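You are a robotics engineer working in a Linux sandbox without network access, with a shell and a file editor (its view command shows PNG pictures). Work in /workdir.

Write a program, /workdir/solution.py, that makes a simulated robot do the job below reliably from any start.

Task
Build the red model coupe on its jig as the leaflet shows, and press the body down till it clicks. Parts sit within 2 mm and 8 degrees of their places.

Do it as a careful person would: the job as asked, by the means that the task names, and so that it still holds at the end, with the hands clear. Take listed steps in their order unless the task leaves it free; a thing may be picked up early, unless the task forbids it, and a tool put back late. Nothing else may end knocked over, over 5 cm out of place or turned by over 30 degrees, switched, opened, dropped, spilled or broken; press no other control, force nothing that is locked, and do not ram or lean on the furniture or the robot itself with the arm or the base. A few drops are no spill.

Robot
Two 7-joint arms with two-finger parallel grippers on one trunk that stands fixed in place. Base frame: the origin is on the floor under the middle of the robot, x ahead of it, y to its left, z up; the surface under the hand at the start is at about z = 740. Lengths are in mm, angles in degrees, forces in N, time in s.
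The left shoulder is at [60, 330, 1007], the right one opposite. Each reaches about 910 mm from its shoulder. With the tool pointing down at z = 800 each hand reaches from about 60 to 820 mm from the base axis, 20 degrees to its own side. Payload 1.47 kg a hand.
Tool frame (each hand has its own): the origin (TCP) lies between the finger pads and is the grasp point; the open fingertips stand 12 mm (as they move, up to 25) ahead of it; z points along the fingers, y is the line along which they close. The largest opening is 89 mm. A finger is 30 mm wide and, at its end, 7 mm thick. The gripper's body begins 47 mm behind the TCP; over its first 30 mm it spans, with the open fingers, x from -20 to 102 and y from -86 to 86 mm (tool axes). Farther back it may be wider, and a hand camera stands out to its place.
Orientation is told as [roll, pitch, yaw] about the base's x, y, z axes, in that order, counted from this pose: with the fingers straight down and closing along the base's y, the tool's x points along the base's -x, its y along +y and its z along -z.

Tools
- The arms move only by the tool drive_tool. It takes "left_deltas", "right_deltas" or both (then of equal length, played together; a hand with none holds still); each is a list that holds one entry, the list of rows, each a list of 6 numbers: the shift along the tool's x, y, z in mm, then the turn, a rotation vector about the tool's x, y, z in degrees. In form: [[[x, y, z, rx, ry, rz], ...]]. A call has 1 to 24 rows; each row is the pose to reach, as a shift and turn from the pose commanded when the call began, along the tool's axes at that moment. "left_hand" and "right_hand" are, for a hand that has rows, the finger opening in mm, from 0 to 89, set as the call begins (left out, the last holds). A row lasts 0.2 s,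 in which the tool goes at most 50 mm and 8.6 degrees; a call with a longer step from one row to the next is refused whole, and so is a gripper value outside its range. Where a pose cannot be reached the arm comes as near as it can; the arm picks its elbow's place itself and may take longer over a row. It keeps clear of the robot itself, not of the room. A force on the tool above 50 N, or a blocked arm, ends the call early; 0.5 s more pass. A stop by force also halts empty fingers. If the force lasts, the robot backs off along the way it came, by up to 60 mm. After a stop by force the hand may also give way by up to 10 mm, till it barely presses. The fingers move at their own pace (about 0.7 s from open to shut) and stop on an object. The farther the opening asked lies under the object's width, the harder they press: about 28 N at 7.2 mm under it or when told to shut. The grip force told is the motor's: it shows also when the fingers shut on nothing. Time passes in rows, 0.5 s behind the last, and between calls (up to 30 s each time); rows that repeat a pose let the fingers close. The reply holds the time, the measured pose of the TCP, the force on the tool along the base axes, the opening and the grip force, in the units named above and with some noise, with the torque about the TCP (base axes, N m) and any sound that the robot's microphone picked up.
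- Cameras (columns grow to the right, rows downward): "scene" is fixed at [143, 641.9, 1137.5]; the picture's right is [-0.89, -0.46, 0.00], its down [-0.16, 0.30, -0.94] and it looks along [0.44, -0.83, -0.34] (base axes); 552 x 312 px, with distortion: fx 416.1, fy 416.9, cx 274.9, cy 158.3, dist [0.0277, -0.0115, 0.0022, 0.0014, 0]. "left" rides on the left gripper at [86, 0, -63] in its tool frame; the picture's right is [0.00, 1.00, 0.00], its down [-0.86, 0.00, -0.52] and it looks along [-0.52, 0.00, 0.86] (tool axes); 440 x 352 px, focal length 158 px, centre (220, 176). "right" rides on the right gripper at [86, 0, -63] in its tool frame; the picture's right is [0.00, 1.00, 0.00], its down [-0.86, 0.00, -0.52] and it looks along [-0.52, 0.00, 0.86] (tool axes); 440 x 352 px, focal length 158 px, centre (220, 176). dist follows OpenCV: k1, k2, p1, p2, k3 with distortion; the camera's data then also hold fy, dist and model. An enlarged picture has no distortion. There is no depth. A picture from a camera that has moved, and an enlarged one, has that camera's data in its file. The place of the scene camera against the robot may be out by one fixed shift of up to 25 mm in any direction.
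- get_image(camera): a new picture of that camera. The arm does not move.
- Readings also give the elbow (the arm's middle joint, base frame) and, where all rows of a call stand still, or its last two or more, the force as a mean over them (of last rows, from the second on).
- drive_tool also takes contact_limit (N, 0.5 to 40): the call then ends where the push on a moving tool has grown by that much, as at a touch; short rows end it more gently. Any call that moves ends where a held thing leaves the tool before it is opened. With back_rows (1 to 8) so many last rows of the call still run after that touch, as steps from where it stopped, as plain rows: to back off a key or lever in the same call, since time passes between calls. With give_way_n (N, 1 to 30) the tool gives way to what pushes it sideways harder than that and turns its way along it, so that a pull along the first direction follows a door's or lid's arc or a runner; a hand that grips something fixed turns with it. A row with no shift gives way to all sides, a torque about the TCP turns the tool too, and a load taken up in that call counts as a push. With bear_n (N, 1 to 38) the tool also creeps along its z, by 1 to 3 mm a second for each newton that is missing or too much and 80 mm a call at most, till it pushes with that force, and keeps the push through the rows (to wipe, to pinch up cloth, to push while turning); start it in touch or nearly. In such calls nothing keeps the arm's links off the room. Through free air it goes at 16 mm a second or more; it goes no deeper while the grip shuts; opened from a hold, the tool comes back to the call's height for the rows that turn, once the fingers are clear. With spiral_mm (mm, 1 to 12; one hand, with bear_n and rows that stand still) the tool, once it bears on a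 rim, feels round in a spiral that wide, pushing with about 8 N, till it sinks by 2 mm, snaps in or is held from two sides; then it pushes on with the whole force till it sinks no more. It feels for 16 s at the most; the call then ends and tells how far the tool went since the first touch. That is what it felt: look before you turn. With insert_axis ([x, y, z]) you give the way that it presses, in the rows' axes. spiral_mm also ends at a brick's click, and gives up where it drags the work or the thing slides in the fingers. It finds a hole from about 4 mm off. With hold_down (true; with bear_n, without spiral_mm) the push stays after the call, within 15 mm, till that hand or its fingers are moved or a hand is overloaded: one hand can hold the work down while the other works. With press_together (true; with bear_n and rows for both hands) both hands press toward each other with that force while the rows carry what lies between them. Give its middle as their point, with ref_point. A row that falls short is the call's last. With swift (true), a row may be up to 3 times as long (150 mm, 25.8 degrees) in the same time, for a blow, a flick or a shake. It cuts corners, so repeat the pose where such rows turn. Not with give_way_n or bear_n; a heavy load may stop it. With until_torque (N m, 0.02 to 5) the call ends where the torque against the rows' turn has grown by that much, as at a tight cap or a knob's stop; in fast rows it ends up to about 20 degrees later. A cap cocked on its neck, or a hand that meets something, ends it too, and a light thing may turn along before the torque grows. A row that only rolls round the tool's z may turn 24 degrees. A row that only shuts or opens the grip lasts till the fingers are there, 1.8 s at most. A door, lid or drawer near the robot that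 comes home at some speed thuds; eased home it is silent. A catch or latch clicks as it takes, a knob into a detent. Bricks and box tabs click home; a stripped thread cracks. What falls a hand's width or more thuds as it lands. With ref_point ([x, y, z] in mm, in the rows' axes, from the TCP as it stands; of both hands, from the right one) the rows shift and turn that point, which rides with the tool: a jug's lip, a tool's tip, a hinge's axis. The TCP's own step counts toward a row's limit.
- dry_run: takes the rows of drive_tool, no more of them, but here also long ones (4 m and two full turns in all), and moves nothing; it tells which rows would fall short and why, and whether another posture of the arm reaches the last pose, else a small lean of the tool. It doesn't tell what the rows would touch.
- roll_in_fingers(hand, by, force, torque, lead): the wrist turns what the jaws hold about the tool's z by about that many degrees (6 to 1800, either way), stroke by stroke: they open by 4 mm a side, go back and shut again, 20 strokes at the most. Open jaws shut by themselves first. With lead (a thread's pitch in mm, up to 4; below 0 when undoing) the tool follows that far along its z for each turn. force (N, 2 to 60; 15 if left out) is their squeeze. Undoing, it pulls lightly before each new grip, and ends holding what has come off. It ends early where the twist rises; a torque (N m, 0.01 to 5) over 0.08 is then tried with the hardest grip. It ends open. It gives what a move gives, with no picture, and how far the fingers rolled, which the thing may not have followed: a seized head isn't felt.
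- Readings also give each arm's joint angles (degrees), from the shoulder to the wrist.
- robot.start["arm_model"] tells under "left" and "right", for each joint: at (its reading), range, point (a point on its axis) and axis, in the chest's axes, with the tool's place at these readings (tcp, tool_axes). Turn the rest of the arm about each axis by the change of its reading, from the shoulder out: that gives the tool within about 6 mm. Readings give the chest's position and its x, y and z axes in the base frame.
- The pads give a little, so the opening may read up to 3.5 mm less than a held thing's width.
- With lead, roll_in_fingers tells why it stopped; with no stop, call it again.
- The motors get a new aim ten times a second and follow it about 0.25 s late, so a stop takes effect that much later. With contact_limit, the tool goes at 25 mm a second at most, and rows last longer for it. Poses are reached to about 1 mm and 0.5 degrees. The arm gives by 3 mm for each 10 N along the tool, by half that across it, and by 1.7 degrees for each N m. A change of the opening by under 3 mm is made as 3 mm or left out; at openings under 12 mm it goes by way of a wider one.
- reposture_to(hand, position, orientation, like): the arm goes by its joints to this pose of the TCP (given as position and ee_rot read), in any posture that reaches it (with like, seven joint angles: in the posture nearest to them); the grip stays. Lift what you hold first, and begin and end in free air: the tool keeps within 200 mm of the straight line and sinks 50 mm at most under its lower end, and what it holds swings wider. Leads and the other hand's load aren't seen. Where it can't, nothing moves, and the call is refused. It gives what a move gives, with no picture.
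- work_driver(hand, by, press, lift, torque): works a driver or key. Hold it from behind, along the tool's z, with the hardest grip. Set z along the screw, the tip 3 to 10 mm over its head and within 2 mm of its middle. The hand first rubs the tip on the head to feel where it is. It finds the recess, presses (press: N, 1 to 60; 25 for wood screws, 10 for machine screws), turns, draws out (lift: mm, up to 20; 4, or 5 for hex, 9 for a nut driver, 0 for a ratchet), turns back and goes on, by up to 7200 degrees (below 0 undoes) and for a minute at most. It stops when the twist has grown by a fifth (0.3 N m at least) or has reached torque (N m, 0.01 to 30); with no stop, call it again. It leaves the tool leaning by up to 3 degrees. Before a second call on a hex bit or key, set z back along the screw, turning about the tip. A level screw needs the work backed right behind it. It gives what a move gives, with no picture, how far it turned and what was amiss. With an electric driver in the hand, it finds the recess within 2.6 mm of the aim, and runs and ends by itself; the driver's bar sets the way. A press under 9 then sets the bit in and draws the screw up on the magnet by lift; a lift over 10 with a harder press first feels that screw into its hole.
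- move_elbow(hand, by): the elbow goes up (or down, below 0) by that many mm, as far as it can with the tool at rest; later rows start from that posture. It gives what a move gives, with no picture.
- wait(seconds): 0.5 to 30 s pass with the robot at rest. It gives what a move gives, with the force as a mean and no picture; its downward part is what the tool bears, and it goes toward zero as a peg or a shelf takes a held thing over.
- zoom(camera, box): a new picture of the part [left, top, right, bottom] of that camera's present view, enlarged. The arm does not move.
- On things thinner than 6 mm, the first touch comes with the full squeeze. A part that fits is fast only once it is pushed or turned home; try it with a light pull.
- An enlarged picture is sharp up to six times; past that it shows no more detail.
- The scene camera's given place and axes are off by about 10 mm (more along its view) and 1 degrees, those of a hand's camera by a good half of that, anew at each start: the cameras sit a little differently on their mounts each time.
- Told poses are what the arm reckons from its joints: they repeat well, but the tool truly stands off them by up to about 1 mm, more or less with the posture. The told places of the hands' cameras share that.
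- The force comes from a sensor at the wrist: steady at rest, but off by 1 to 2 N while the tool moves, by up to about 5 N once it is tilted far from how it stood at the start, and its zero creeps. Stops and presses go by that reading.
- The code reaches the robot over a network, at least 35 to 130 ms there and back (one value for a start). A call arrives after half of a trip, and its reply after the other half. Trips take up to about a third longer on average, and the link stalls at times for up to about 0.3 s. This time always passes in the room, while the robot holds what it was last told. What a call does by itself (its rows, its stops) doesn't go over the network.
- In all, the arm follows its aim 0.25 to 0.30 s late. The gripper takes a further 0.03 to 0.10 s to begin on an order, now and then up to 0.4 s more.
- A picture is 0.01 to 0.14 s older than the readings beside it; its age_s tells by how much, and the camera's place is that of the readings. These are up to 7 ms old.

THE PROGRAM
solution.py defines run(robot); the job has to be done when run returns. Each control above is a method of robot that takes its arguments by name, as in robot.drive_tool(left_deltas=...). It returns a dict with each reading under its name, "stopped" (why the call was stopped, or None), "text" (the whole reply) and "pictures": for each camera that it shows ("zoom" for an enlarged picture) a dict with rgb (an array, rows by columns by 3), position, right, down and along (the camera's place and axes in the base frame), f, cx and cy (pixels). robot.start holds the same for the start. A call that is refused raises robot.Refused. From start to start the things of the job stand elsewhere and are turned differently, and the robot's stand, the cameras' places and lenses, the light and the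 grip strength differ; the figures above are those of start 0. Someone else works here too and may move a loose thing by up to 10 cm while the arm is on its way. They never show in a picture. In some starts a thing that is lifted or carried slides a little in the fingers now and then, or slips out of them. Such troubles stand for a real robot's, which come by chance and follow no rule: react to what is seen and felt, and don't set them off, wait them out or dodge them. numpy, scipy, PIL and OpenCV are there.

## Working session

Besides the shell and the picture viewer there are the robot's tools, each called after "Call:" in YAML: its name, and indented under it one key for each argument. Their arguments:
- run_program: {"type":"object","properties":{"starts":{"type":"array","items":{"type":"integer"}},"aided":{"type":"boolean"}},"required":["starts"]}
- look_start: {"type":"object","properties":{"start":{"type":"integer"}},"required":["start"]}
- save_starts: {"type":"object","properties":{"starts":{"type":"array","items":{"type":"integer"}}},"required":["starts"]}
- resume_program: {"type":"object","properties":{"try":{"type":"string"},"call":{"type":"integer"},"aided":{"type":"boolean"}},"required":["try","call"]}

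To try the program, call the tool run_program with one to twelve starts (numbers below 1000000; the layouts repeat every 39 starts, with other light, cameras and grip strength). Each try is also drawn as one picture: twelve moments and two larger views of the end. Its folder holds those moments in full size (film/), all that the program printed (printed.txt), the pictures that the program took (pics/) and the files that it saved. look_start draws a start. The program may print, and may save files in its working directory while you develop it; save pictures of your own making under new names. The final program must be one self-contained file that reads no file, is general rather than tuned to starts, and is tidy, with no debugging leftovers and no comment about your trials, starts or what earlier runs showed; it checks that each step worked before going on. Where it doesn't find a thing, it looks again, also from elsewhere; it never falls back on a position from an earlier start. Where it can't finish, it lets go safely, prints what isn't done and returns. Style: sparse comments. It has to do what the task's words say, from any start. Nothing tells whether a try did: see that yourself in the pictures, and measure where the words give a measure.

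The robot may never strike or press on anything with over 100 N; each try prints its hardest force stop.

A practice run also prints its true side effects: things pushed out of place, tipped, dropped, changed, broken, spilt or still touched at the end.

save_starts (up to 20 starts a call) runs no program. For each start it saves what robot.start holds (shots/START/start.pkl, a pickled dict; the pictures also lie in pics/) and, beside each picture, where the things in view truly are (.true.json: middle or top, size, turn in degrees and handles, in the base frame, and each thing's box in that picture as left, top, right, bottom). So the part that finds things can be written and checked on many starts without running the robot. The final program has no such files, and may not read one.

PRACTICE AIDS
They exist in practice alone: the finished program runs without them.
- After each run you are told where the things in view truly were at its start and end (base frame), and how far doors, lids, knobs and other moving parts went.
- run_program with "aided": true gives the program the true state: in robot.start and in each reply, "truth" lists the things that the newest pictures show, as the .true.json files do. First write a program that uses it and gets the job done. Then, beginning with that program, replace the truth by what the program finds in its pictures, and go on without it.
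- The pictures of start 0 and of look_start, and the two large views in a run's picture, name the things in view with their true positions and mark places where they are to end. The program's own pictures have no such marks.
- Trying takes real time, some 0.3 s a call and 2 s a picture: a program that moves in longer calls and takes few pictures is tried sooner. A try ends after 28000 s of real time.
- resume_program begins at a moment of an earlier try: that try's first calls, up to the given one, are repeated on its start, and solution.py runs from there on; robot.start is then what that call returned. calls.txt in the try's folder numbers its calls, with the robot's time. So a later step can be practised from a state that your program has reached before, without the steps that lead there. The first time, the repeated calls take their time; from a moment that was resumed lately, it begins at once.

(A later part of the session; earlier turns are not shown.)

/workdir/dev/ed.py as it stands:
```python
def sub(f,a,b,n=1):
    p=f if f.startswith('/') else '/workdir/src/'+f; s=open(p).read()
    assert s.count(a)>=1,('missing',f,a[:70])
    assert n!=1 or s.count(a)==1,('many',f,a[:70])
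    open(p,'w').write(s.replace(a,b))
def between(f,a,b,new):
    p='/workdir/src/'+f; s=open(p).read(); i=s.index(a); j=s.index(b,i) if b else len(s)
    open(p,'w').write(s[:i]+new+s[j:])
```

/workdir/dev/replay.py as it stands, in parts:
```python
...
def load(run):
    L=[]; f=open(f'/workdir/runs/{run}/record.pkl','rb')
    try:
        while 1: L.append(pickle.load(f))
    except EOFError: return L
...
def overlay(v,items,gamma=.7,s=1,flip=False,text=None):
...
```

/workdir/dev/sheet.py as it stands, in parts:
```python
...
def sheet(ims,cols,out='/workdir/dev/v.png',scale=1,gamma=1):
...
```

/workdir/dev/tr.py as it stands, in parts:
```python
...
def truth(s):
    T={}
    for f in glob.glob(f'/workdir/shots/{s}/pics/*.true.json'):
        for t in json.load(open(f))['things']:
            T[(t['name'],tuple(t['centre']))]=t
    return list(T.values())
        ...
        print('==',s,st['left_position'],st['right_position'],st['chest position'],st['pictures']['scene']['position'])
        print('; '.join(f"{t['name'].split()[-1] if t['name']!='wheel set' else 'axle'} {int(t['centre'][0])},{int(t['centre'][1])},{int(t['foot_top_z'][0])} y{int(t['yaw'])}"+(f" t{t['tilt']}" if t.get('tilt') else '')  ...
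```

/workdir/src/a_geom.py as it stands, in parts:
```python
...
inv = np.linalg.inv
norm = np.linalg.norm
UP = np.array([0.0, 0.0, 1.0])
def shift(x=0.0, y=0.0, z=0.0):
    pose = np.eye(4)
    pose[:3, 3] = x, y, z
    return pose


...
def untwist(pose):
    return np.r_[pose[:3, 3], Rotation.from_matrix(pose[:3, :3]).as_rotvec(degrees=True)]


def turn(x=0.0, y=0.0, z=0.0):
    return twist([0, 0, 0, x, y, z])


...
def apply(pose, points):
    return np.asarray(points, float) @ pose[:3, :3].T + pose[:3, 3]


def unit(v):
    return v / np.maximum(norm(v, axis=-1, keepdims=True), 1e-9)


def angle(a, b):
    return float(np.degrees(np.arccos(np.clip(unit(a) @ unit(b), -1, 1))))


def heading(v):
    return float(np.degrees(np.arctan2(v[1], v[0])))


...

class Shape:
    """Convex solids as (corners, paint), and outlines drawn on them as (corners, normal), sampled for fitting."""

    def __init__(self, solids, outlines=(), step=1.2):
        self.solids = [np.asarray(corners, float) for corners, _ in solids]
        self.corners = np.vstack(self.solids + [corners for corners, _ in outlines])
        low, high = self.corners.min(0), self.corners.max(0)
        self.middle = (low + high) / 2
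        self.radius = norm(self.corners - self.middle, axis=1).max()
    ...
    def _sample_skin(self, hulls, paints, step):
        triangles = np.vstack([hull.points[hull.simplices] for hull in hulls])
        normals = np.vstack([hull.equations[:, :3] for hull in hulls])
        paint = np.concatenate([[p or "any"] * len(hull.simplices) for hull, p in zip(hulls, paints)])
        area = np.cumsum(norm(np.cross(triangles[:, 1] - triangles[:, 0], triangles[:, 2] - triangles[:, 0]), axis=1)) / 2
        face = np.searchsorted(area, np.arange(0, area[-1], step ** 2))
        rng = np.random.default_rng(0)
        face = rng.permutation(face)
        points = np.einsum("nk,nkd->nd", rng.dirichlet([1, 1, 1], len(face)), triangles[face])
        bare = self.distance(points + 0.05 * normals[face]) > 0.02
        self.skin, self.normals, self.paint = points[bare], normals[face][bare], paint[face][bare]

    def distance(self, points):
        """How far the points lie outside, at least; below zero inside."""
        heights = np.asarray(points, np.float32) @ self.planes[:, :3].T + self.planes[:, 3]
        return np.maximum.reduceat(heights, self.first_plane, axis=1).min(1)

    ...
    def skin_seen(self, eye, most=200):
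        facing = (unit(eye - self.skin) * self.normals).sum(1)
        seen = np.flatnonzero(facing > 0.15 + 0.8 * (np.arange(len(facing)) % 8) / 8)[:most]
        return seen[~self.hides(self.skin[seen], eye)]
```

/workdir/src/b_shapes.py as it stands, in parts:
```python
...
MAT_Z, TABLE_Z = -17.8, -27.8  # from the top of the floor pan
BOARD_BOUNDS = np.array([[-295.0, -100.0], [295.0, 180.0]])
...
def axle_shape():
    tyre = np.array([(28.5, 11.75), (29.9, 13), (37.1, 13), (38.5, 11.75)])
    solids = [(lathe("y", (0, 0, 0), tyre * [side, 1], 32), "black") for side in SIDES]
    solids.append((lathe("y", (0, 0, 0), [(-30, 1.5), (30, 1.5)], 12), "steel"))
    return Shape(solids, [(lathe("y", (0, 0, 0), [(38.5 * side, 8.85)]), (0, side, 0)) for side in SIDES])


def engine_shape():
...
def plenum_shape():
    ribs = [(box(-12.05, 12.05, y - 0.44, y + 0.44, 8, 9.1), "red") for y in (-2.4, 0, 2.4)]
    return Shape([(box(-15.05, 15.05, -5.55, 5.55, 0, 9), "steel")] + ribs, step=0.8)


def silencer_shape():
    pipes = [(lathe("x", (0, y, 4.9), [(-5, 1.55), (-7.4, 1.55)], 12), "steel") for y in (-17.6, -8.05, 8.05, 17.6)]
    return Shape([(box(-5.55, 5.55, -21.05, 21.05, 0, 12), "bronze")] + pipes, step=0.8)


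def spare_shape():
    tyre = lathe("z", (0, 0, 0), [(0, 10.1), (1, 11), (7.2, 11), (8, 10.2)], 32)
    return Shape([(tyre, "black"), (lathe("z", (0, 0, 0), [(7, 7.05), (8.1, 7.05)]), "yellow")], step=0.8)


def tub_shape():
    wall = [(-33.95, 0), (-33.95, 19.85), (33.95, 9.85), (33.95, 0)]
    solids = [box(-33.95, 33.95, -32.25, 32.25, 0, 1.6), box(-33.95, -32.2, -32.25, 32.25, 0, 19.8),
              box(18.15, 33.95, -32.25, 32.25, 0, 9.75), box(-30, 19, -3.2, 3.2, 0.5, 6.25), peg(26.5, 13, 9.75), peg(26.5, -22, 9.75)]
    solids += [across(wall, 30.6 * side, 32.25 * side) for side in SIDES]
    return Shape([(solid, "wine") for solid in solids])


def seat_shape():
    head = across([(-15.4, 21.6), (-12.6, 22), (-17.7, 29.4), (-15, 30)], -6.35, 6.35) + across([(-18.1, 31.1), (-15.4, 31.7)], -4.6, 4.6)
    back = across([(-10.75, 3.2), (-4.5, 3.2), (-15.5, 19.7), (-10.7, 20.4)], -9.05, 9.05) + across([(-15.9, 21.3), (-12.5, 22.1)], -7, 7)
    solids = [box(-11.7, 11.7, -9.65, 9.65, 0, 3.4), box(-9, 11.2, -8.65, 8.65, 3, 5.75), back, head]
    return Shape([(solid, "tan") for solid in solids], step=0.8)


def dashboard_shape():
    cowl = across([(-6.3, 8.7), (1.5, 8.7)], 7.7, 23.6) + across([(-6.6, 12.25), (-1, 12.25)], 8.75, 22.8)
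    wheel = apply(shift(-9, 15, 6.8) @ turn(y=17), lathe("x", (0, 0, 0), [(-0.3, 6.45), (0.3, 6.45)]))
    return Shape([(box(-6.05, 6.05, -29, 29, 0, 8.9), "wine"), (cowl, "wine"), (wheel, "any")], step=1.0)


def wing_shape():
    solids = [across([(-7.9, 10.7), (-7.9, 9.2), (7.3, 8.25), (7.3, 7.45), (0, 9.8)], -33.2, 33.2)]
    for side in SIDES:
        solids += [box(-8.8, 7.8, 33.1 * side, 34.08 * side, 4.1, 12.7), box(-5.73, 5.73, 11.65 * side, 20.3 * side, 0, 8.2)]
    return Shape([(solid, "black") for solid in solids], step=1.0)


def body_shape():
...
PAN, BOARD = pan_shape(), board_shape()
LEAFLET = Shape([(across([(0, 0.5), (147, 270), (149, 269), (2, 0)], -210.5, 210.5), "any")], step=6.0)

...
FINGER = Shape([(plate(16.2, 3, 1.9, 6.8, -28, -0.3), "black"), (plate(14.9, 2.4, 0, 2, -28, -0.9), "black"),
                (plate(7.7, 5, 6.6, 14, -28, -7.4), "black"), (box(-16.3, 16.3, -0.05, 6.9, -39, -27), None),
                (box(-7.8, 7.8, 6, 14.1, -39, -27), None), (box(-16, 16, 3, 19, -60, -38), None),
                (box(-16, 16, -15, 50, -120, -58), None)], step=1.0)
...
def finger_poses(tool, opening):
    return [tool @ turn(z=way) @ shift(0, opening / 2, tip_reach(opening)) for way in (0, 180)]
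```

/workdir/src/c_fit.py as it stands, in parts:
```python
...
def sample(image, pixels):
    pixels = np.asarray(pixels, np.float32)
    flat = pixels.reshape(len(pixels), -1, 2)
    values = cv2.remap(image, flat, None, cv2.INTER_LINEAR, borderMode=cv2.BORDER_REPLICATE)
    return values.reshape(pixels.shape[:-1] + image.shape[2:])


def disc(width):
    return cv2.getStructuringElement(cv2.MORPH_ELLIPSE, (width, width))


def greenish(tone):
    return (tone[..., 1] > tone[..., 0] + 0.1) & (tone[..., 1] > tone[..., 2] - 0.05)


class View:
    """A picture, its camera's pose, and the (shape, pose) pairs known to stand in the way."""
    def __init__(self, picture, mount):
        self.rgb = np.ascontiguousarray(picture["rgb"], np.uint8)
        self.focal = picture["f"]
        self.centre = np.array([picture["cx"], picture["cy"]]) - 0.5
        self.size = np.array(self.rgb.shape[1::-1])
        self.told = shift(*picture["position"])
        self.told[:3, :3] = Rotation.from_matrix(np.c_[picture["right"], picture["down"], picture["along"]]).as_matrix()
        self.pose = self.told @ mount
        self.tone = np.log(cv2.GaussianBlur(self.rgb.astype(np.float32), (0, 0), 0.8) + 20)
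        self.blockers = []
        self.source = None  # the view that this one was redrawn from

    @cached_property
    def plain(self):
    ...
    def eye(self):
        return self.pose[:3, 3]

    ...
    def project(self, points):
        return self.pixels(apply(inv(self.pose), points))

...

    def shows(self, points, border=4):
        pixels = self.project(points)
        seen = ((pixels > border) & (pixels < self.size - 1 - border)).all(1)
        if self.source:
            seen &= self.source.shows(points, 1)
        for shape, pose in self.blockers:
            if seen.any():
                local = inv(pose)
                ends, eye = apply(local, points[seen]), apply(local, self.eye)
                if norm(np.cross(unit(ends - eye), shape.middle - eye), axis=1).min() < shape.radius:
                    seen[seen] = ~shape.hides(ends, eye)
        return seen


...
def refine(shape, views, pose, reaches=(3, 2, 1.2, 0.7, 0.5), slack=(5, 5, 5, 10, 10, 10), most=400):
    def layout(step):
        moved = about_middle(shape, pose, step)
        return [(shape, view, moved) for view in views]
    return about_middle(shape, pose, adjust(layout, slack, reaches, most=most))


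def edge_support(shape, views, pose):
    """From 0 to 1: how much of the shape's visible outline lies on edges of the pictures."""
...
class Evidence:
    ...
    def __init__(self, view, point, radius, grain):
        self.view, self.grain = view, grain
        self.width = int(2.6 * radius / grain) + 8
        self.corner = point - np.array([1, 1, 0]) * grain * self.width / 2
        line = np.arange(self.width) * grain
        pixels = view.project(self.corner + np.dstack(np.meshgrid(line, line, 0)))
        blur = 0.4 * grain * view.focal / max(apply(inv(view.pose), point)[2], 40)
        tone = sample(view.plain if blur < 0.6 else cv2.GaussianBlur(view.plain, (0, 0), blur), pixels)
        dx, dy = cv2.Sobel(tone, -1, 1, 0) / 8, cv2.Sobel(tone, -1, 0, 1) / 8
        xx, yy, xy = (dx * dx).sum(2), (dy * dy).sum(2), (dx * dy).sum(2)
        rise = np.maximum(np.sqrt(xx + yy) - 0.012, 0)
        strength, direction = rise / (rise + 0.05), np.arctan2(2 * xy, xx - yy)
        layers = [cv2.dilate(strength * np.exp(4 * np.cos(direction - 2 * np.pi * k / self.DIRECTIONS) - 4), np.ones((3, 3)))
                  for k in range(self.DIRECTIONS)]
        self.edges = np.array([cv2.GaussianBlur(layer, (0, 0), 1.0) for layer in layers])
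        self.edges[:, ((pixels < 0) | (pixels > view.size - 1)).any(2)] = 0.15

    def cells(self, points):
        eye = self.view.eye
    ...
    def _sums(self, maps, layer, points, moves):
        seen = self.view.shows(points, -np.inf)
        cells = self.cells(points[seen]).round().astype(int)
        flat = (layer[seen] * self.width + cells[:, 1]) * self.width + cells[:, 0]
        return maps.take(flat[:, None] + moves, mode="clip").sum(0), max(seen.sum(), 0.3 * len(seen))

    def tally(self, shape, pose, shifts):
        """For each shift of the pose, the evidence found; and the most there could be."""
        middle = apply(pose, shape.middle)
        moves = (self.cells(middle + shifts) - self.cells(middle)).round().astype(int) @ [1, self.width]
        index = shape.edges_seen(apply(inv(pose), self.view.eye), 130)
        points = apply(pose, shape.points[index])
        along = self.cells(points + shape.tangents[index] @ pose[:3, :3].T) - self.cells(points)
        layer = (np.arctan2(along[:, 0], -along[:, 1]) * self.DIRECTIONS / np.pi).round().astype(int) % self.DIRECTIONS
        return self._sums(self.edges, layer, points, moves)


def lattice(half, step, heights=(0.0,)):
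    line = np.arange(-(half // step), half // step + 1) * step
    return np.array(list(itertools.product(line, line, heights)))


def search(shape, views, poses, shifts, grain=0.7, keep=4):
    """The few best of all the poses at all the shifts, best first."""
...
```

View /workdir/dev/v.png

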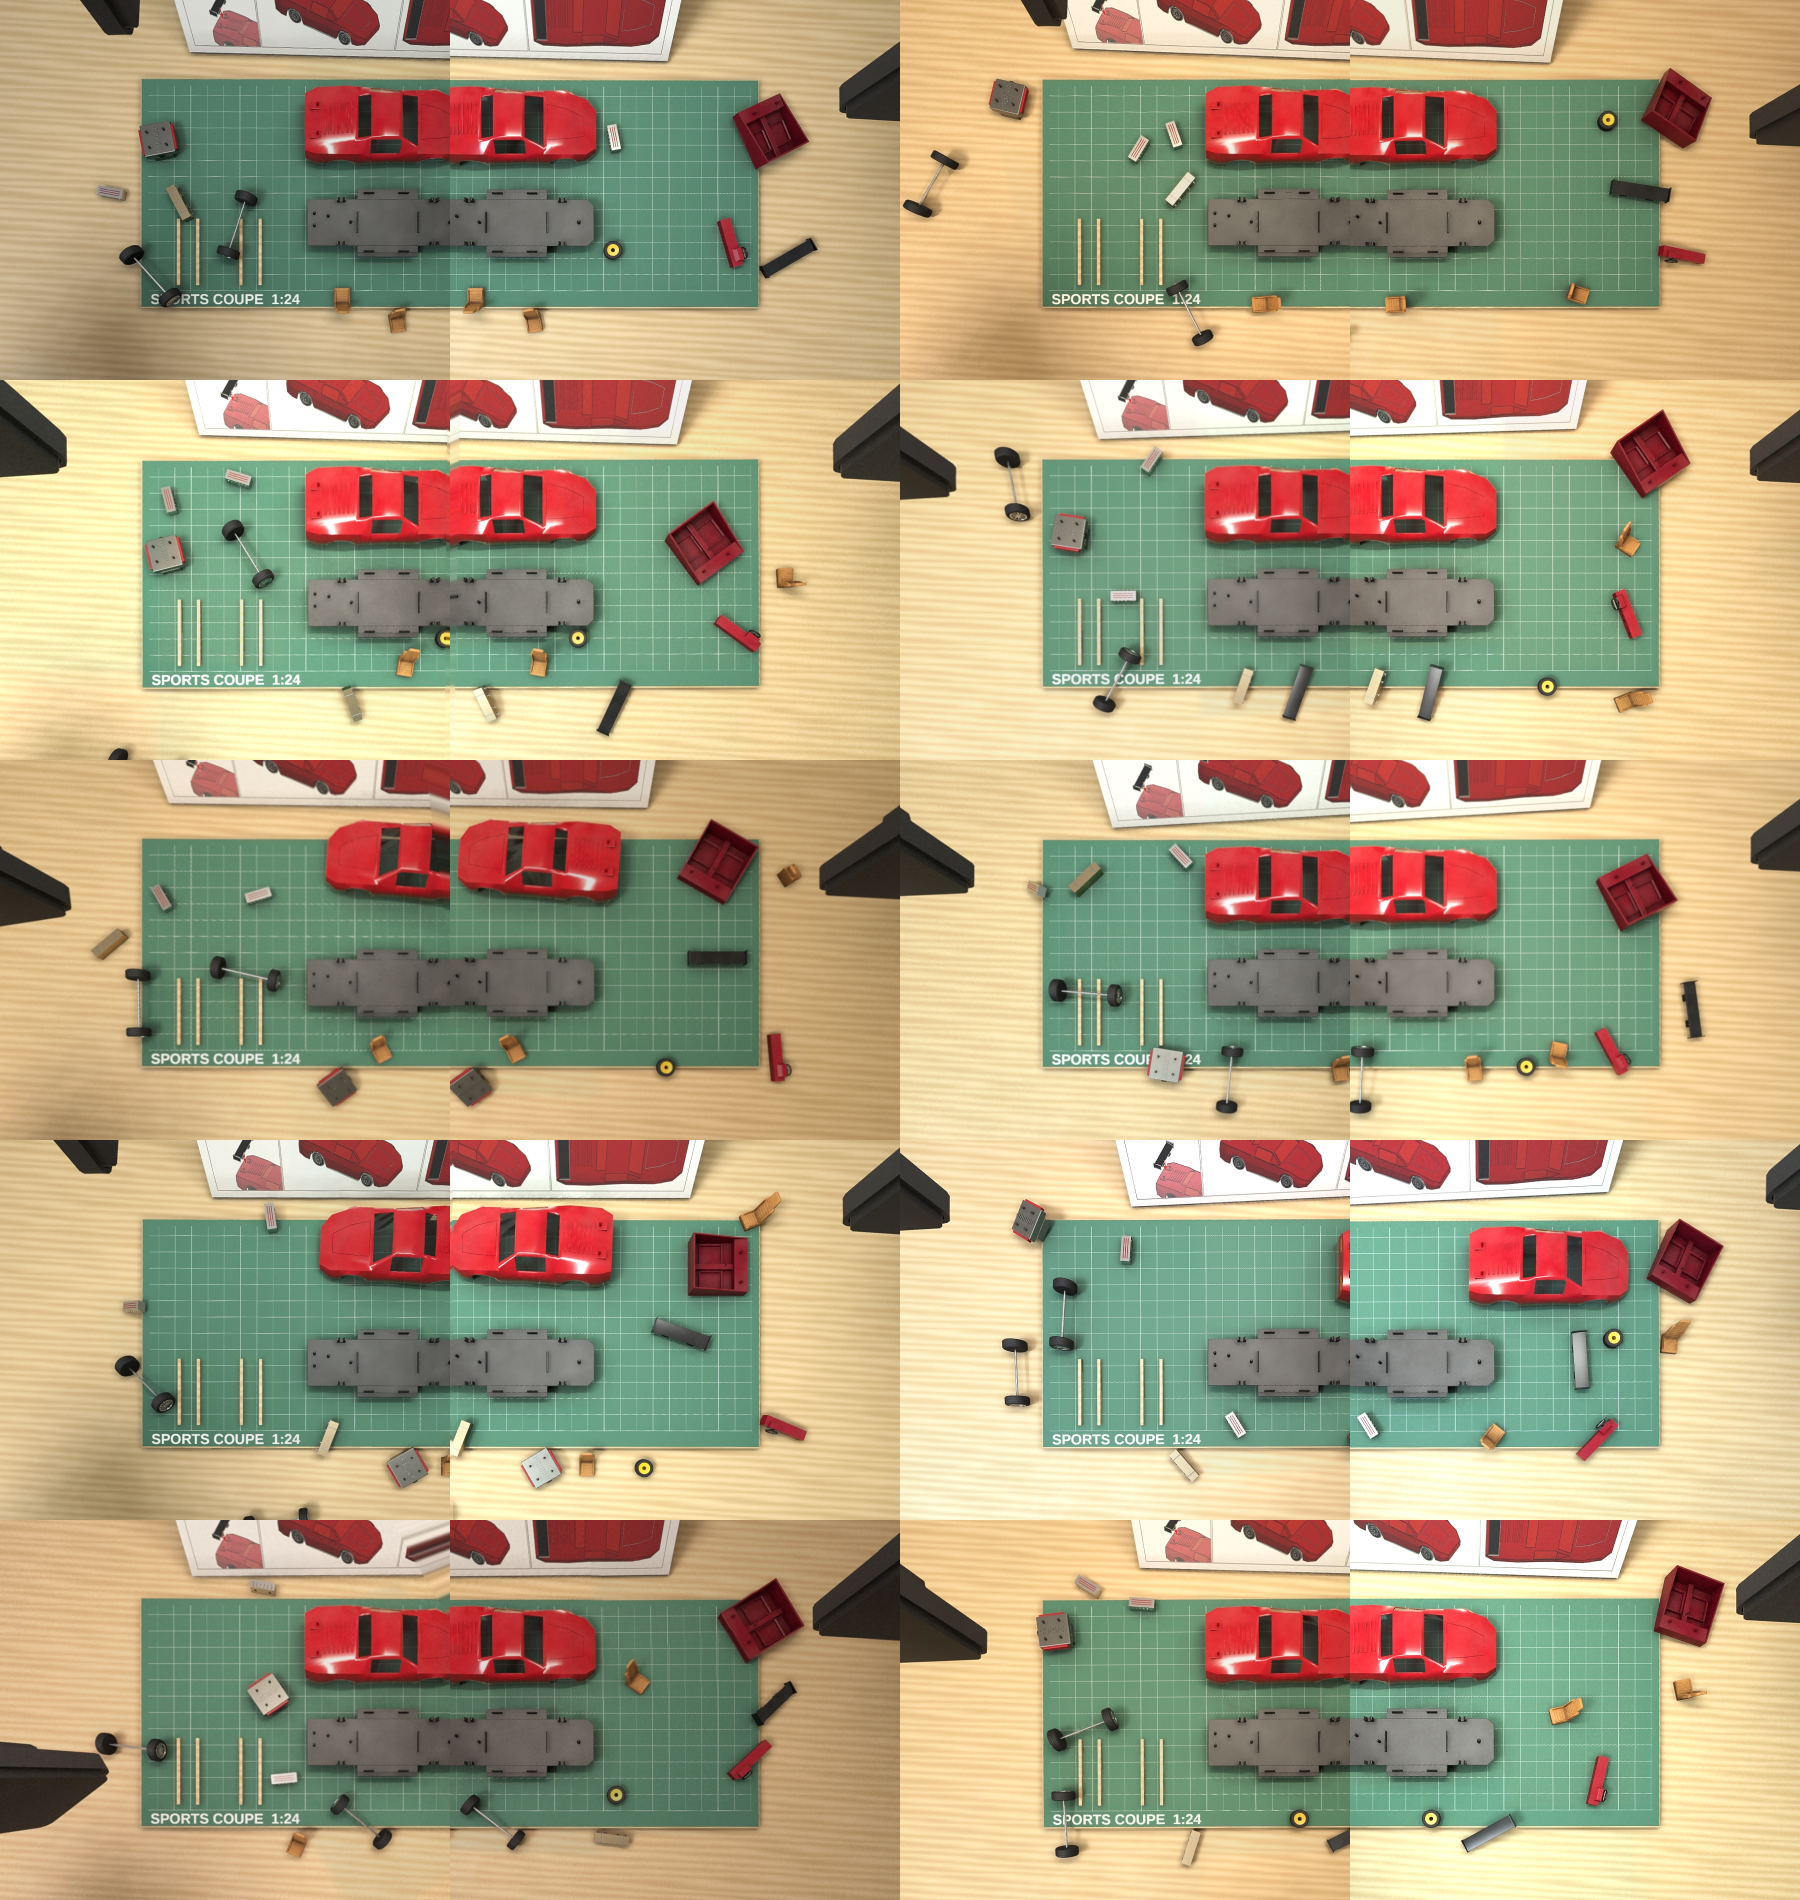

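```bash
cd /workdir; cat > dev/e.py <<'E'
from ed import *
sub('c_fit.py','''        self.source = None  # the view that this one was redrawn from
''','''        self.source = None  # the view that this one was redrawn from
        self.paints = None
''')
sub('c_fit.py','''    def shows(self, points, border=4):''','''    def silhouette(self, solids, pose, grow=0):
        mask = np.zeros(self.rgb.shape[:2], np.uint8)
        for corners in solids:
            pixels = np.clip(self.project(apply(pose, corners)), -1e4, 1e4)
            cv2.fillConvexPoly(mask, cv2.convexHull(pixels.round().astype(np.int32)), 1)
        return cv2.dilate(mask, disc(2 * grow + 1)) > 0

    def shows(self, points, border=4):''')
sub('c_fit.py','''        self.edges[:, ((pixels < 0) | (pixels > view.size - 1)).any(2)] = 0.15
''','''        self.edges[:, ((pixels < 0) | (pixels > view.size - 1)).any(2)] = 0.15
        self.paints = None if view.paints is None else np.array([sample(layer, pixels) for layer in view.paints])
''')
sub('c_fit.py','''        return self._sums(self.edges, layer, points, moves)
''','''        got, due = self._sums(self.edges, layer, points, moves)
        if self.paints is None:
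            return got, due
        index = shape.skin_seen(apply(inv(pose), self.view.eye), 70)
        painted, skin = self._sums(self.paints, shape.paint[index], apply(pose, shape.skin[index]), moves)
        return got * (0.3 + 0.7 * painted / max(skin, 1)), due
''')
sub('a_geom.py','''[[p or "any"] * len(hull.simplices)''','''[[list(PAINTS).index(p or "any")] * len(hull.simplices)''')
sub('a_geom.py','''class Shape:''','''# The ranges of log(red / green), log(green / blue) and log brightness against the mat's
PAINTS = dict(black=((-0.12, 0.18), (-0.15, 0.2), (-9, -0.15)), steel=((-0.25, 0.25), (-0.15, 0.3), (-0.75, 9)),
              bronze=((-0.25, 0.25), (0.0, 0.6), (-0.75, 9)), red=((0.5, 9), (-0.4, 0.25), (-9, 9)),
              tan=((0.24, 0.65), (0.35, 1.2), (-9, 9)), yellow=((-0.1, 0.3), (0.55, 9), (-0.5, 9)), any=((-9, 9),) * 3)


class Shape:''')
sub('b_shapes.py','"wine"','"red"',0)
sub('b_shapes.py','"wood"','"any"')
sub('b_shapes.py','"mat"','"any"')
sub('b_shapes.py','-210.5, 210.5), "any")], step=6.0)','-210.5, 210.5), "any")], step=4.0)')
E
python3 dev/e.py; cat > src/f_kit.py <<'E'
from e_cal import *  #DEV

# ---------------------------------------------------------------- the kit

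HALF_TURN = turn(z=180)


class Kind:
    """A sort of part. Its symmetries leave it the same; its twins only look nearly the same."""

    def __init__(self, name, shape, paint, symmetries=(), twins=()):
        self.name, self.shape, self.paint = name, shape, list(PAINTS).index(paint)
        self.symmetries = np.array([np.eye(4), *symmetries])
        self.twins = [shift(*shape.middle) @ twin @ shift(*-shape.middle) for twin in twins]
        self.stances = self._stances()

    def _stances(self):
        """The ways in which it can lie, upright first."""
        faces = ConvexHull(self.shape.corners).equations
        height = -(faces[:, :3] @ self.shape.skin.mean(0) + faces[:, 3])
        ups = [UP]
        for axis in np.vstack([np.eye(3)[:2], -np.eye(3)]):
            up = -faces[np.where(faces[:, :3] @ axis < -0.7, height, np.inf).argmin(), :3]
            if (self.symmetries[:, :3, :3] @ up @ np.transpose(ups)).max() < 0.95:
                ups.append(up)
        return [turn(*unit(np.cross(up, UP) + [1e-6, 0, 0]) * angle(up, UP)) for up in ups]

    def lying(self, attitude, spot):
        """The pose with the middle over the spot and the lowest point level with it."""
        return shift(*spot - np.r_[apply(attitude, self.shape.middle)[:2], apply(attitude, self.shape.corners)[:, 2].min()]) @ attitude


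AXLE = Kind("wheel set", axle_shape(), "black", [turn(z=way) @ turn(y=roll) for way in (0, 180) for roll in range(0, 360, 10)][1:])
ENGINE = Kind("engine", engine_shape(), "steel", twins=[HALF_TURN])
PLENUM = Kind("plenum", plenum_shape(), "steel", [HALF_TURN], [turn(x=roll) for roll in (90, 180, 270)])
SILENCER = Kind("silencer", silencer_shape(), "bronze", twins=[HALF_TURN])
SPARE = Kind("spare wheel", spare_shape(), "yellow", [turn(z=yaw) for yaw in range(15, 360, 15)])
TUB = Kind("tub", tub_shape(), "red")
SEAT = Kind("seat", seat_shape(), "tan")
DASHBOARD = Kind("dashboard", dashboard_shape(), "red", twins=[HALF_TURN])
BODY = Kind("body", body_shape(), "red")
WING = Kind("wing", wing_shape(), "black", twins=[HALF_TURN])
PLAINEST_FIRST = [BODY, TUB, DASHBOARD, SPARE, SEAT, ENGINE, WING, AXLE, PLENUM, SILENCER]
E
cat > src/g_find.py <<'E'
from f_kit import *  #DEV

# ---------------------------------------------------------------- finding the parts in overviews


def beyond_board(points):
    """How far points, in the jig's frame, lie outside the board along its x and y."""
    return np.maximum(BOARD_BOUNDS[0] - points[..., :2], points[..., :2] - BOARD_BOUNDS[1])


def ramp(value, zero, one):
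    return np.clip((value - zero) / (one - zero), 0, 1).astype(np.float32)


def map_paints(view, jig):
    """Marks, paint by paint, what stands out from the mat and the table."""
    on_board = view.silhouette(BOARD.solids[:1], jig)
    mat = on_board & greenish(view.plain)
    traits = cv2.transform(view.plain, np.array([[1, -1, 0], [0, 1, -1], [1 / 3] * 3]))
    bare, usual = (mat, (-0.42, 0.2, 0.0)) if mat.mean() > 0.05 else (~on_board, (0.13, 0.33, 0.45))
    traits += np.float32(usual) - np.median(traits[bare][::11], axis=0)
    small, table = traits[::6, ::6], ~on_board[::6, ::6]
    wood = np.median(small[table], axis=0) if table.any() else np.zeros(3)
    for spread in ((0.05, 0.08, 0.4), (0.04, 0.07, 0.15)):
        weight = (table * np.exp(-(((small - wood) / spread) ** 2).sum(2)) + 1e-5)[..., None] * np.ones(3)
        wood = cv2.GaussianBlur(small * weight, (0, 0), 6) / cv2.GaussianBlur(weight, (0, 0), 6)
    odd_wood = ramp(norm((traits - cv2.resize(wood, view.size)) / (0.1, 0.16, 0.25), axis=2), 0.6, 1.2)
    odd_mat = ramp(norm((traits - (-0.42, 0.2, -0.05)) / (0.2, 0.25, 0.7), axis=2), 0.7, 1.2)
    odd = np.where(cv2.erode(on_board.astype(np.uint8), disc(9)) > 0, odd_mat, np.minimum(odd_mat, odd_wood))
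    odd = cv2.morphologyEx(cv2.morphologyEx(odd, cv2.MORPH_CLOSE, disc(3)), cv2.MORPH_OPEN, disc(7))
    view.paints = np.array([odd * np.prod([ramp(np.minimum(traits[..., i] - low, high - traits[..., i]), -0.1, 0)
                                           for i, (low, high) in enumerate(ranges)], axis=0) for ranges in PAINTS.values()])
    for solids, pose in [(BOARD.solids[1:], jig)] + [(FINGER.solids[:5], pose) for _, pose in view.source.blockers]:
        view.paints[:, view.silhouette(solids, pose, 2)] = 0


def account_for(views, shape, pose):
    """Keeps a known thing from being taken for another."""
    for view in views:
        view.paints[:, view.silhouette(shape.solids, pose, 3)] = 0
        view.blockers.append((shape, pose))


def find_leaflet(views, jig):
    foot = jig @ shift(0, BOARD_BOUNDS[1, 1] + 40, TABLE_Z)
    guesses = [foot @ shift(x, y) @ turn(z=90 + yaw) for x in (-80, 0, 80) for y in (-20, 20) for yaw in range(-10, 11)]
    fits = [refine(LEAFLET, views, pose, (5, 3, 2), (10, 10, 0.01, 0.01, 0.01, 2)) for pose in search(LEAFLET, views, guesses, lattice(40, 2), 2.0)]
    return max(fits, key=lambda pose: edge_support(LEAFLET, views, pose))


def likely_spots(kind, views, jig):
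    """Where the overviews show most of the kind's paint, best first."""
    grid = apply(jig, np.dstack(np.meshgrid(np.arange(-620, 620, 2.0), np.arange(-420, 360, 2.0), MAT_Z + kind.shape.middle[2])))
    total = count = 0
    for view in views:
        pixels = view.project(grid)
        inside = ((pixels > 0) & (pixels < view.size - 1)).all(2)
        total, count = total + sample(view.paints[kind.paint], pixels) * inside, count + inside
    radius = kind.shape.radius
    area = cv2.GaussianBlur(cv2.filter2D(4 * total / np.maximum(count, 1), -1, disc(int(radius) + 1).astype(float)), (0, 0), radius / 8)
    while area.max() > 0.15 * radius ** 2:
        spot = grid.reshape(-1, 3)[area.argmax()]
        area[norm(grid - spot, axis=2) < 1.1 * radius] = 0
        yield spot


def ways_to_lie(kind, stances, spot, jig):
    """The poses that a part may have at a spot: on the mat, the table or the pan, or slanted over the board's edge."""
    local, radius = apply(inv(jig), spot), kind.shape.radius
    beyond = beyond_board(local)
    floors = ((MAT_Z, beyond.max() < 15), (TABLE_Z, beyond.max() > -10), (0, abs(local[0]) < 95 and abs(local[1]) < 38))
    rests = [(np.eye(4), z) for z, possible in floors if possible]
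    for axis in np.flatnonzero((abs(beyond - 5) < radius) & (beyond.max() < radius + 5)):
        outward = np.eye(3)[axis] * np.sign(local[axis])
        rests += [(turn(*np.cross(UP, outward) * slant), TABLE_Z) for slant in (7, 15, 25, 37, 50) if slant < 900 / radius]
    attitudes = []
    for stance, yaw in itertools.product(stances, np.arange(0, 360, min(12, 260 / radius))):
        attitude = turn(z=yaw) @ stance
        if not attitudes or np.einsum("sij,aij->sa", attitude @ kind.symmetries[1:], attitudes).max(initial=0) < 3.982:
            attitudes.append(attitude)
    return [jig @ kind.lying(slope @ attitude, np.r_[local[:2], z]) for slope, z in rests for attitude in attitudes]


def likeness(shape, views, pose):
    """From 0 to 1: edges where they are due, the right paints inside the outline, and little just outside it."""
    painted, spilt = [], []
    for view in views:
        index = shape.skin_seen(apply(inv(pose), view.eye))
        index = index[view.shows(apply(pose, shape.skin[index]))]
        if len(index):
            column, row = view.project(apply(pose, shape.skin[index])).round().astype(int).T
            painted.append(view.paints[shape.paint[index], row, column].mean())
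            spilt.append(view.paints[-1][view.silhouette(shape.solids, pose, 7) & ~view.silhouette(shape.solids, pose, 3)].mean())
    likeness.parts = np.round([edge_support(shape, views, pose), np.mean(painted), np.mean(spilt)], 2) if painted else 0  #DEV
    return edge_support(shape, views, pose) * np.mean(painted) * (1 - np.mean(spilt)) if painted else 0.0


def fit_at(kind, stances, spot, views, jig):
    shape = kind.shape
    views = sorted((view for view in views if view.shows(spot[None], 20)[0]), key=lambda view: norm(view.project(spot) - view.size / 2))[:2]
    if not views:
        return 0.0, shift(*spot)
    guesses = search(shape, views, ways_to_lie(kind, stances, spot, jig), lattice(7 + 0.3 * shape.radius, 1.3), 0.9, 6)
    fits = [refine(shape, views, pose, (2.5, 2, 1.5, 1), (3, 3, 2, 6, 6, 8), 200) for pose in guesses]
    return max(((likeness(shape, views, pose), pose) for pose in fits), key=lambda fit: fit[0])


def find_kind(kind, count, views, jig, sure=0.33, least=0.12):
    """The poses of up to so many parts of the kind."""
    spots, fits = [], []

    def best():
        chosen = []
        for score, pose in sorted(fits, key=lambda fit: -fit[0]):
            if all(kind.shape.distance(apply(inv(other) @ pose, kind.shape.skin)).min() > -1.5 for _, other in chosen):
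                chosen.append((score, pose))
        return chosen[:count]

    def settled():
        return sum(score > sure for score, _ in best()) == count

    for spot in itertools.islice(likely_spots(kind, views, jig), count + 5):
        spots.append(spot)
        fits.append(fit_at(kind, kind.stances[:1], spot, views, jig))
        if settled() and len(spots) > count:
            break
    for spot, (score, _) in list(zip(spots, fits)):
        if score < sure and not settled():
            score, pose = fit_at(kind, kind.stances[1:], spot, views, jig)
            fits.append((0.9 * score, pose))
    find_kind.fits = fits  #DEV
    return [pose for score, pose in best() if score > least]
E
cat > dev/t4.py <<'E'
from replay import *
from g_find import *
import tr,time,re
NM={'wheel set':'wheel set','engine':'engine block','plenum':'intake plenum','silencer':'rear silencer','spare wheel':'spare wheel','tub':'cockpit tub','seat':'tan bucket seat','dashboard':'cockpit dashboard','body':'coupe body','wing':'rear wing'}
def survey(s):
    d=pickle.load(open(sorted(glob.glob(f'/workdir/runs/00[78]_start{s}/survey.pkl'))[-1],'rb')); V=[]
    for p in d['views']:
        v=View(p,np.eye(4)); v.source=View(p['source'],np.eye(4)); v.source.blockers=[(FINGER,q) for q in finger_poses(p['tool'],89)]; V.append(v)
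    return d['jig'],V
if __name__=='__main__':
  for s in sys.argv[1:]:
    t=time.time(); jig,V=survey(s); T=tr.truth(s); out=[]
    for v in V: map_paints(v,jig)
    t1=time.time(); lf=find_leaflet(V,jig); account_for(V,LEAFLET,lf); account_for(V,PAN,jig)
    masks=[(v.paints[-1]*255).astype('u1')[::-1,::-1] for v in V]
    line=f'{s}: t{t1-t:.0f},{time.time()-t1:.0f} leaflet {untwist(lf)[[0,1,5]].round(0)}'
    for k in PLAINEST_FIRST:
        n=2 if k in(AXLE,SEAT,PLENUM) else 1
        P=find_kind(k,n,V,jig); line+=f' | {k.name[:4]}'
        sc=sorted([f[0] for f in find_kind.fits],reverse=True)
        for p in P:
            m=apply(p,k.shape.middle); c=min((t for t in T if t['name']==NM[k.name]),key=lambda t:norm(m-t['centre']))
            dy=(heading(p[:3,0])-c['yaw']+180)%360-180; tilt=angle(p[:3,2],UP)
            if k in(PLENUM,): dy=(dy+90)%180-90
            if k is AXLE: dy=(heading(p[:3,1])-90-c['yaw']+90)%180-90
            bad=norm(m-c['centre'])>5 or (abs(dy)>6 and k is not SPARE) or (k is not AXLE and abs(tilt-c['tilt'])>8)
            line+=' %.2f'%[f[0] for f in find_kind.fits if f[1] is p][0]+(f' BAD(d{norm(m-c["centre"]):.0f} y{dy:.0f} t{tilt:.0f}/{c["tilt"]})' if bad else '')
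            out.append((k.name,p))
        for p in P: account_for(V,k.shape,p)
        line+=' MISSING'*(n-len(P))+(f' ({sc[n]:.2f})' if len(sc)>n else '')
    print(line,f't{time.time()-t:.0f}',flush=True)
    pickle.dump((jig,lf,out),open(f'/workdir/dev/lay{s}.pkl','wb'))
    K={k.name:k for k in PLAINEST_FIRST}
    for v in V: v.blockers=[]
    sheet([overlay(V[i],[(K[n].shape,p) for n,p in out]+[(LEAFLET,lf)],flip=True)[:760] for i in (2,1)]+[masks[i][:760] for i in (2,1)],2)
E
python3 dev/t4.py 5
```

```text
5: t1,1 leaflet [ 838. -127.   -2.] | body 0.33 (0.06) | tub 0.32 (0.29) | dash 0.47 (0.18) | spar 0.41 (0.02) | seat 0.35 0.17 (0.17) | engi 0.63 (0.04) | wing 0.44 (0.19) | whee 0.42 0.42 (0.09) | plen 0.42 0.41 (0.08) | sile 0.30 (0.28) t48
```

View /workdir/dev/v.png

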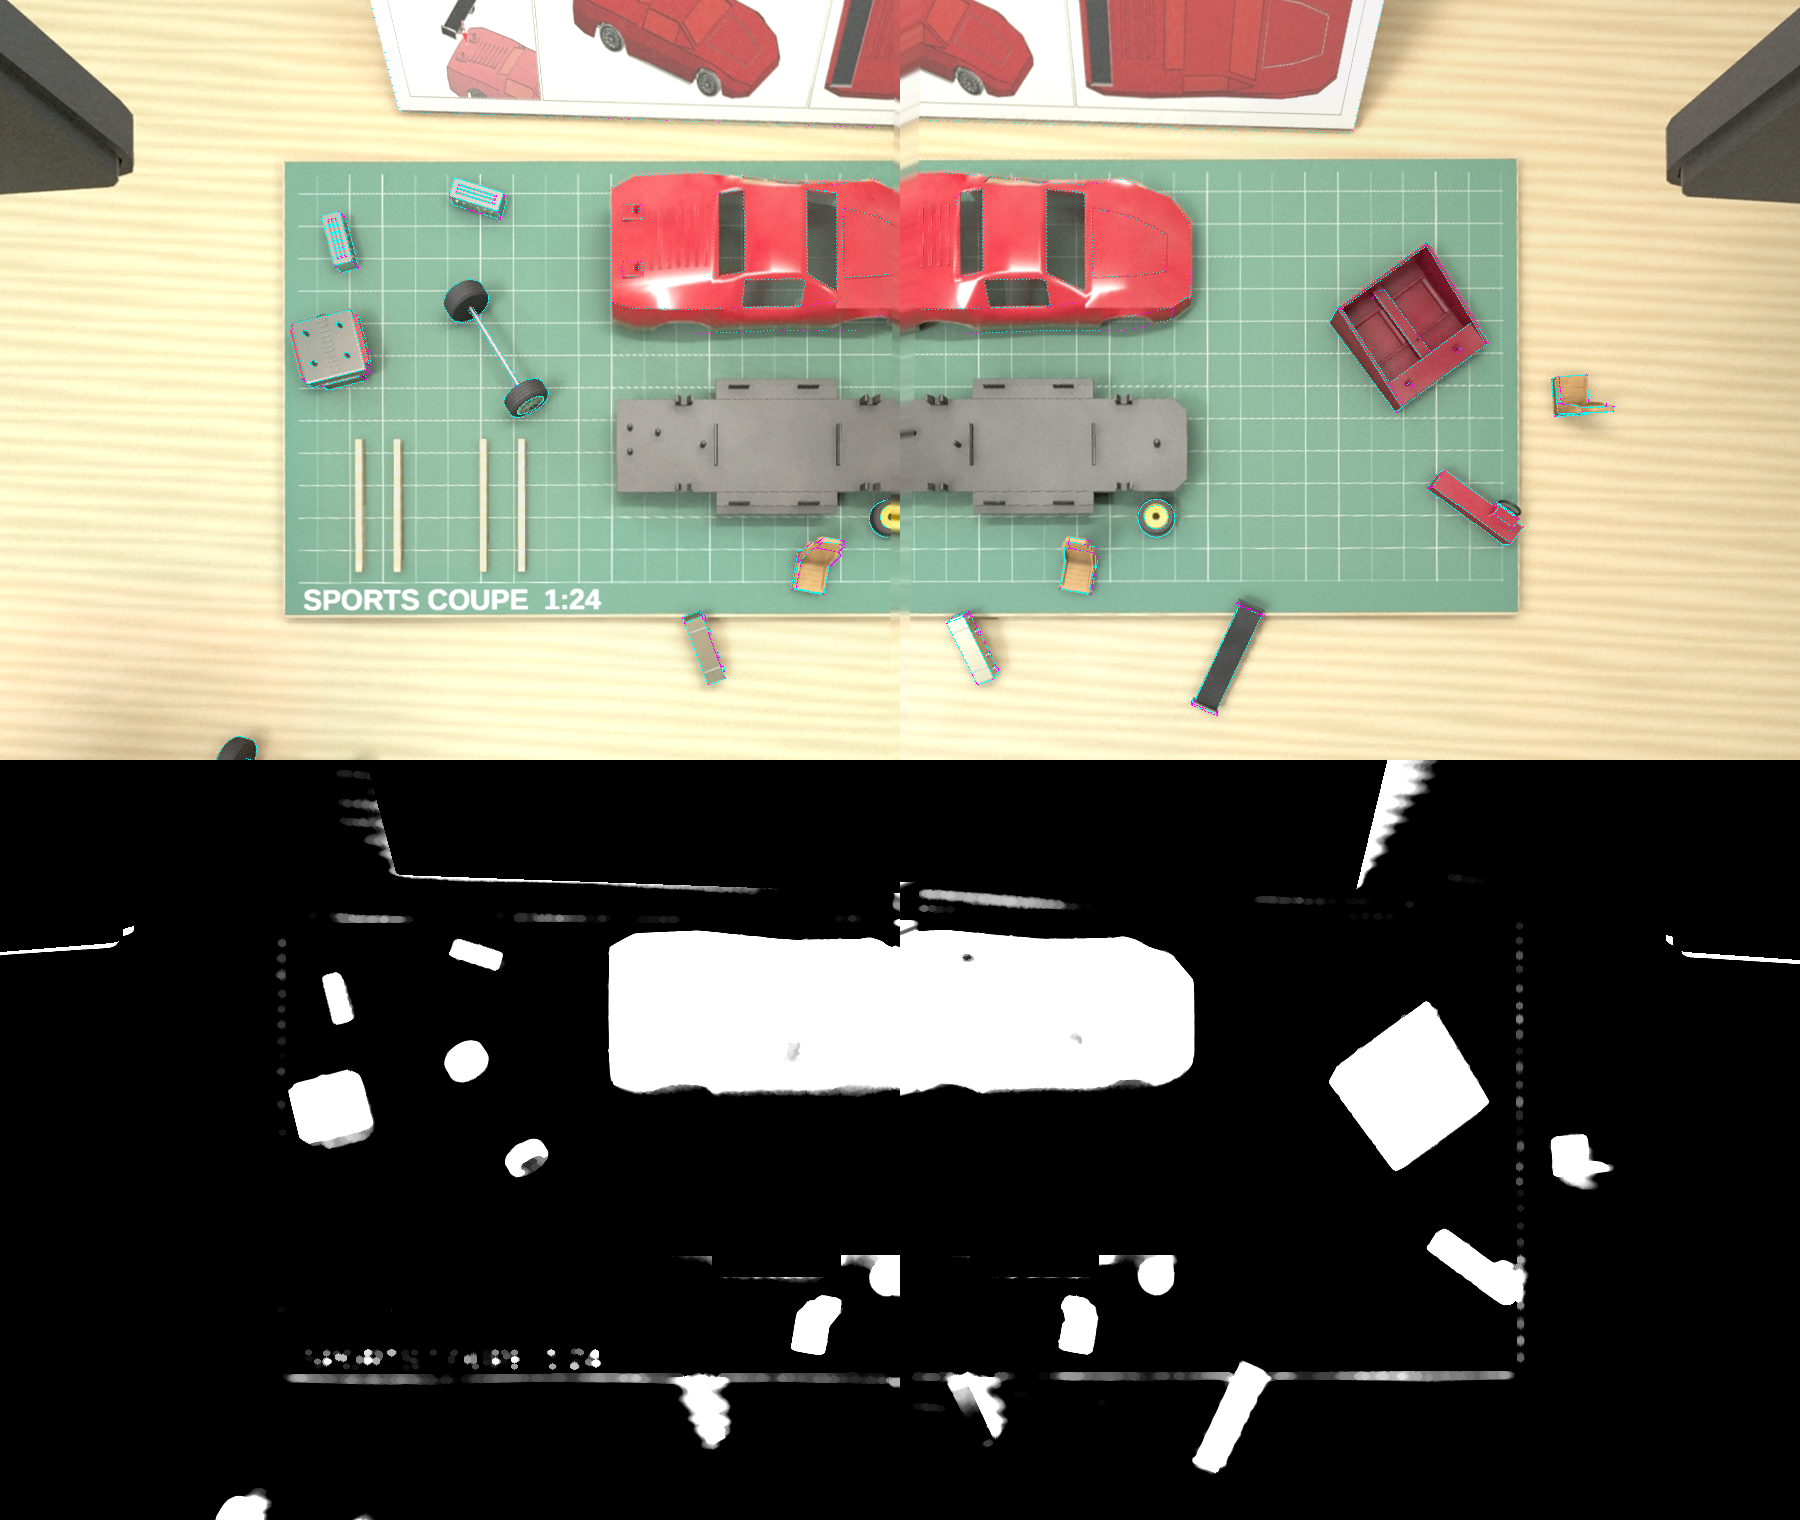

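```bash
cd /workdir; sed -i 's/sure=0.33, least=0.12/sure=0.22, least=0.08/; s/fits.append((0.9 \* score, pose))/fits.append((0.85 * score, pose))/' src/g_find.py; export OMP_NUM_THREADS=1 OPENBLAS_NUM_THREADS=1; (python3 dev/t4.py 0 1 2 3 7 8 10 > /tmp/a.txt 2>&1 & python3 dev/t4.py 11 12 15 16 17 18 4 > /tmp/b.txt 2>&1; wait); cat /tmp/a.txt /tmp/b.txt
```

```text
0: t1,1 leaflet [801. -72.  -1.] | body 0.40 (0.07) | tub 0.40 (0.06) | dash 0.54 (0.14) | spar 0.62 (0.02) | seat 0.36 0.35 (0.14) | engi 0.58 (0.04) | wing 0.55 (0.23) | whee 0.44 0.39 (0.07) | plen 0.45 0.39 (0.15) | sile 0.60 BAD(d1 y-180 t1/0) (0.04) t19
1: t1,1 leaflet [791.  38.   0.] | body 0.23 (0.06) | tub 0.40 (0.09) | dash 0.45 (0.19) | spar 0.44 (0.01) | seat 0.25 0.25 (0.07) | engi 0.49 (0.05) | wing 0.45 (0.24) | whee 0.39 0.31 (0.08) | plen 0.30 0.30 (0.08) | sile 0.28 (0.17) t18
2: t1,1 leaflet [ 850. -136.   -1.] | body 0.37 (0.07) | tub 0.40 (0.07) | dash 0.46 (0.17) | spar 0.55 (0.02) | seat 0.41 0.34 (0.12) | engi 0.54 (0.06) | wing 0.42 BAD(d1 y-179 t18/18) (0.18) | whee 0.46 0.34 (0.08) | plen 0.33 BAD(d3 y-14 t48/0) 0.29 BAD(d3 y1 t66/90) (0.14) | sile 0.71 (0.11) t20
3: t0,1 leaflet [802. -44.  -2.] | body 0.36 (0.06) | tub 0.46 (0.07) | dash 0.29 (0.08) | spar 0.65 (0.02) | seat 0.34 0.29 (0.04) | engi 0.40 (0.04) | wing 0.50 (0.23) | whee 0.46 0.35 (0.26) | plen 0.35 BAD(d71 y-58 t178/0) 0.33 BAD(d4 y-2 t14/0) (0.13) | sile 0.23 BAD(d289 y125 t23/0) (0.18) t21
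7: t0,1 leaflet [ 850. -121.   -2.] | body 0.38 (0.06) | tub 0.41 (0.07) | dash 0.32 (0.08) | spar 0.35 (0.01) | seat 0.33 0.24 BAD(d4 y6 t78/78) (0.20) | engi 0.46 (0.05) | wing 0.43 (0.13) | whee 0.31 0.31 (0.08) | plen 0.40 BAD(d240 y-29 t177/0) 0.35 (0.17) | sile 0.19 BAD(d324 y159 t114/0) (0.18) t31
8: t1,1 leaflet [795.  22.   2.] | body 0.33 (0.06) | tub 0.38 (0.10) | dash 0.50 (0.19) | spar 0.53 (0.01) | seat 0.34 0.21 (0.10) | engi 0.52 (0.07) | wing 0.30 (0.05) | whee 0.39 0.36 (0.08) | plen 0.36 0.31 (0.07) | sile 0.32 (0.08) t33
10: t1,1 leaflet [ 808. -121.    1.] | body 0.37 (0.07) | tub 0.46 (0.07) | dash 0.49 (0.15) | spar 0.62 (0.02) | seat 0.36 0.23 (0.09) | engi 0.37 (0.06) | wing 0.40 BAD(d1 y180 t17/0) (0.05) | whee 0.47 0.44 (0.08) | plen 0.46 0.45 BAD(d88 y3 t177/0) (0.13) | sile 0.16 BAD(d443 y-102 t7/0) (0.16) t22
11: t1,1 leaflet [ 854. -104.   -1.] | body 0.32 (0.06) | tub 0.25 (0.06) | dash 0.40 (0.12) | spar 0.43 (0.43) | seat 0.29 0.27 (0.06) | engi 0.21 (0.15) | wing 0.28 (0.05) | whee 0.43 0.41 (0.07) | plen 0.31 0.27 (0.09) | sile 0.28 (0.16) t33
12: t1,1 leaflet [841. -44.   3.] | body 0.30 (0.06) | tub 0.24 (0.06) | dash 0.46 (0.15) | spar 0.52 (0.01) | seat 0.24 0.10 (0.10) | engi 0.40 (0.08) | wing 0.46 (0.17) | whee 0.41 0.37 (0.14) | plen 0.37 0.22 (0.11) | sile 0.52 (0.10) t31
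15: t1,1 leaflet [790. -95.  -0.] | body 0.36 (0.07) | tub 0.31 (0.04) | dash 0.28 (0.08) | spar 0.56 (0.02) | seat 0.34 0.23 (0.12) | engi 0.42 (0.05) | wing 0.38 (0.08) | whee 0.53 0.42 (0.08) | plen 0.41 0.29 (0.11) | sile 0.48 (0.09) t20
16: t0,1 leaflet [839. -57.   2.] | body 0.40 (0.05) | tub 0.42 (0.06) | dash 0.49 (0.19) | spar 0.62 (0.03) | seat 0.33 0.29 (0.25) | engi 0.37 (0.06) | wing 0.08 BAD(d517 y-2 t93/0) (0.08) | whee 0.43 0.08 BAD(d67 y2 t1/0) (0.05) | plen 0.25 BAD(d259 y-29 t109/0) 0.20 BAD(d268 y-28 t110/0) (0.17) | sile 0.17 (0.16) t53
17: t1,1 leaflet [840. -70.   1.] | body 0.31 (0.06) | tub 0.26 (0.10) | dash 0.39 (0.14) | spar 0.51 (0.02) | seat 0.25 0.24 (0.09) | engi 0.50 (0.04) | wing 0.41 (0.06) | whee 0.40 0.33 (0.06) | plen 0.35 0.30 BAD(d4 y-14 t67/90) (0.19) | sile 0.23 BAD(d5 y180 t2/0) (0.08) t19
18: t0,1 leaflet [807. -18.  -2.] | body 0.37 (0.06) | tub 0.44 (0.05) | dash 0.52 (0.14) | spar 0.39 (0.03) | seat 0.36 0.24 (0.24) | engi 0.37 BAD(d4 y-179 t2/0) (0.04) | wing 0.25 BAD(d5 y1 t11/18) (0.07) | whee 0.40 BAD(d6 y0 t18/9) 0.35 (0.07) | plen 0.34 0.23 BAD(d404 y2 t113/0) (0.11) | sile 0.25 BAD(d446 y-74 t10/0) (0.17) t19
4: t0,1 leaflet [ 806. -147.    4.] | body 0.30 (0.07) | tub 0.31 (0.08) | dash 0.32 (0.13) | spar 0.47 (0.01) | seat 0.35 0.27 (0.09) | engi 0.54 (0.09) | wing 0.37 BAD(d2 y-180 t5/0) (0.07) | whee 0.46 0.39 (0.08) | plen 0.38 0.26 BAD(d567 y-6 t113/0) (0.21) | sile 0.25 BAD(d502 y-172 t10/14) (0.22) t20
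```

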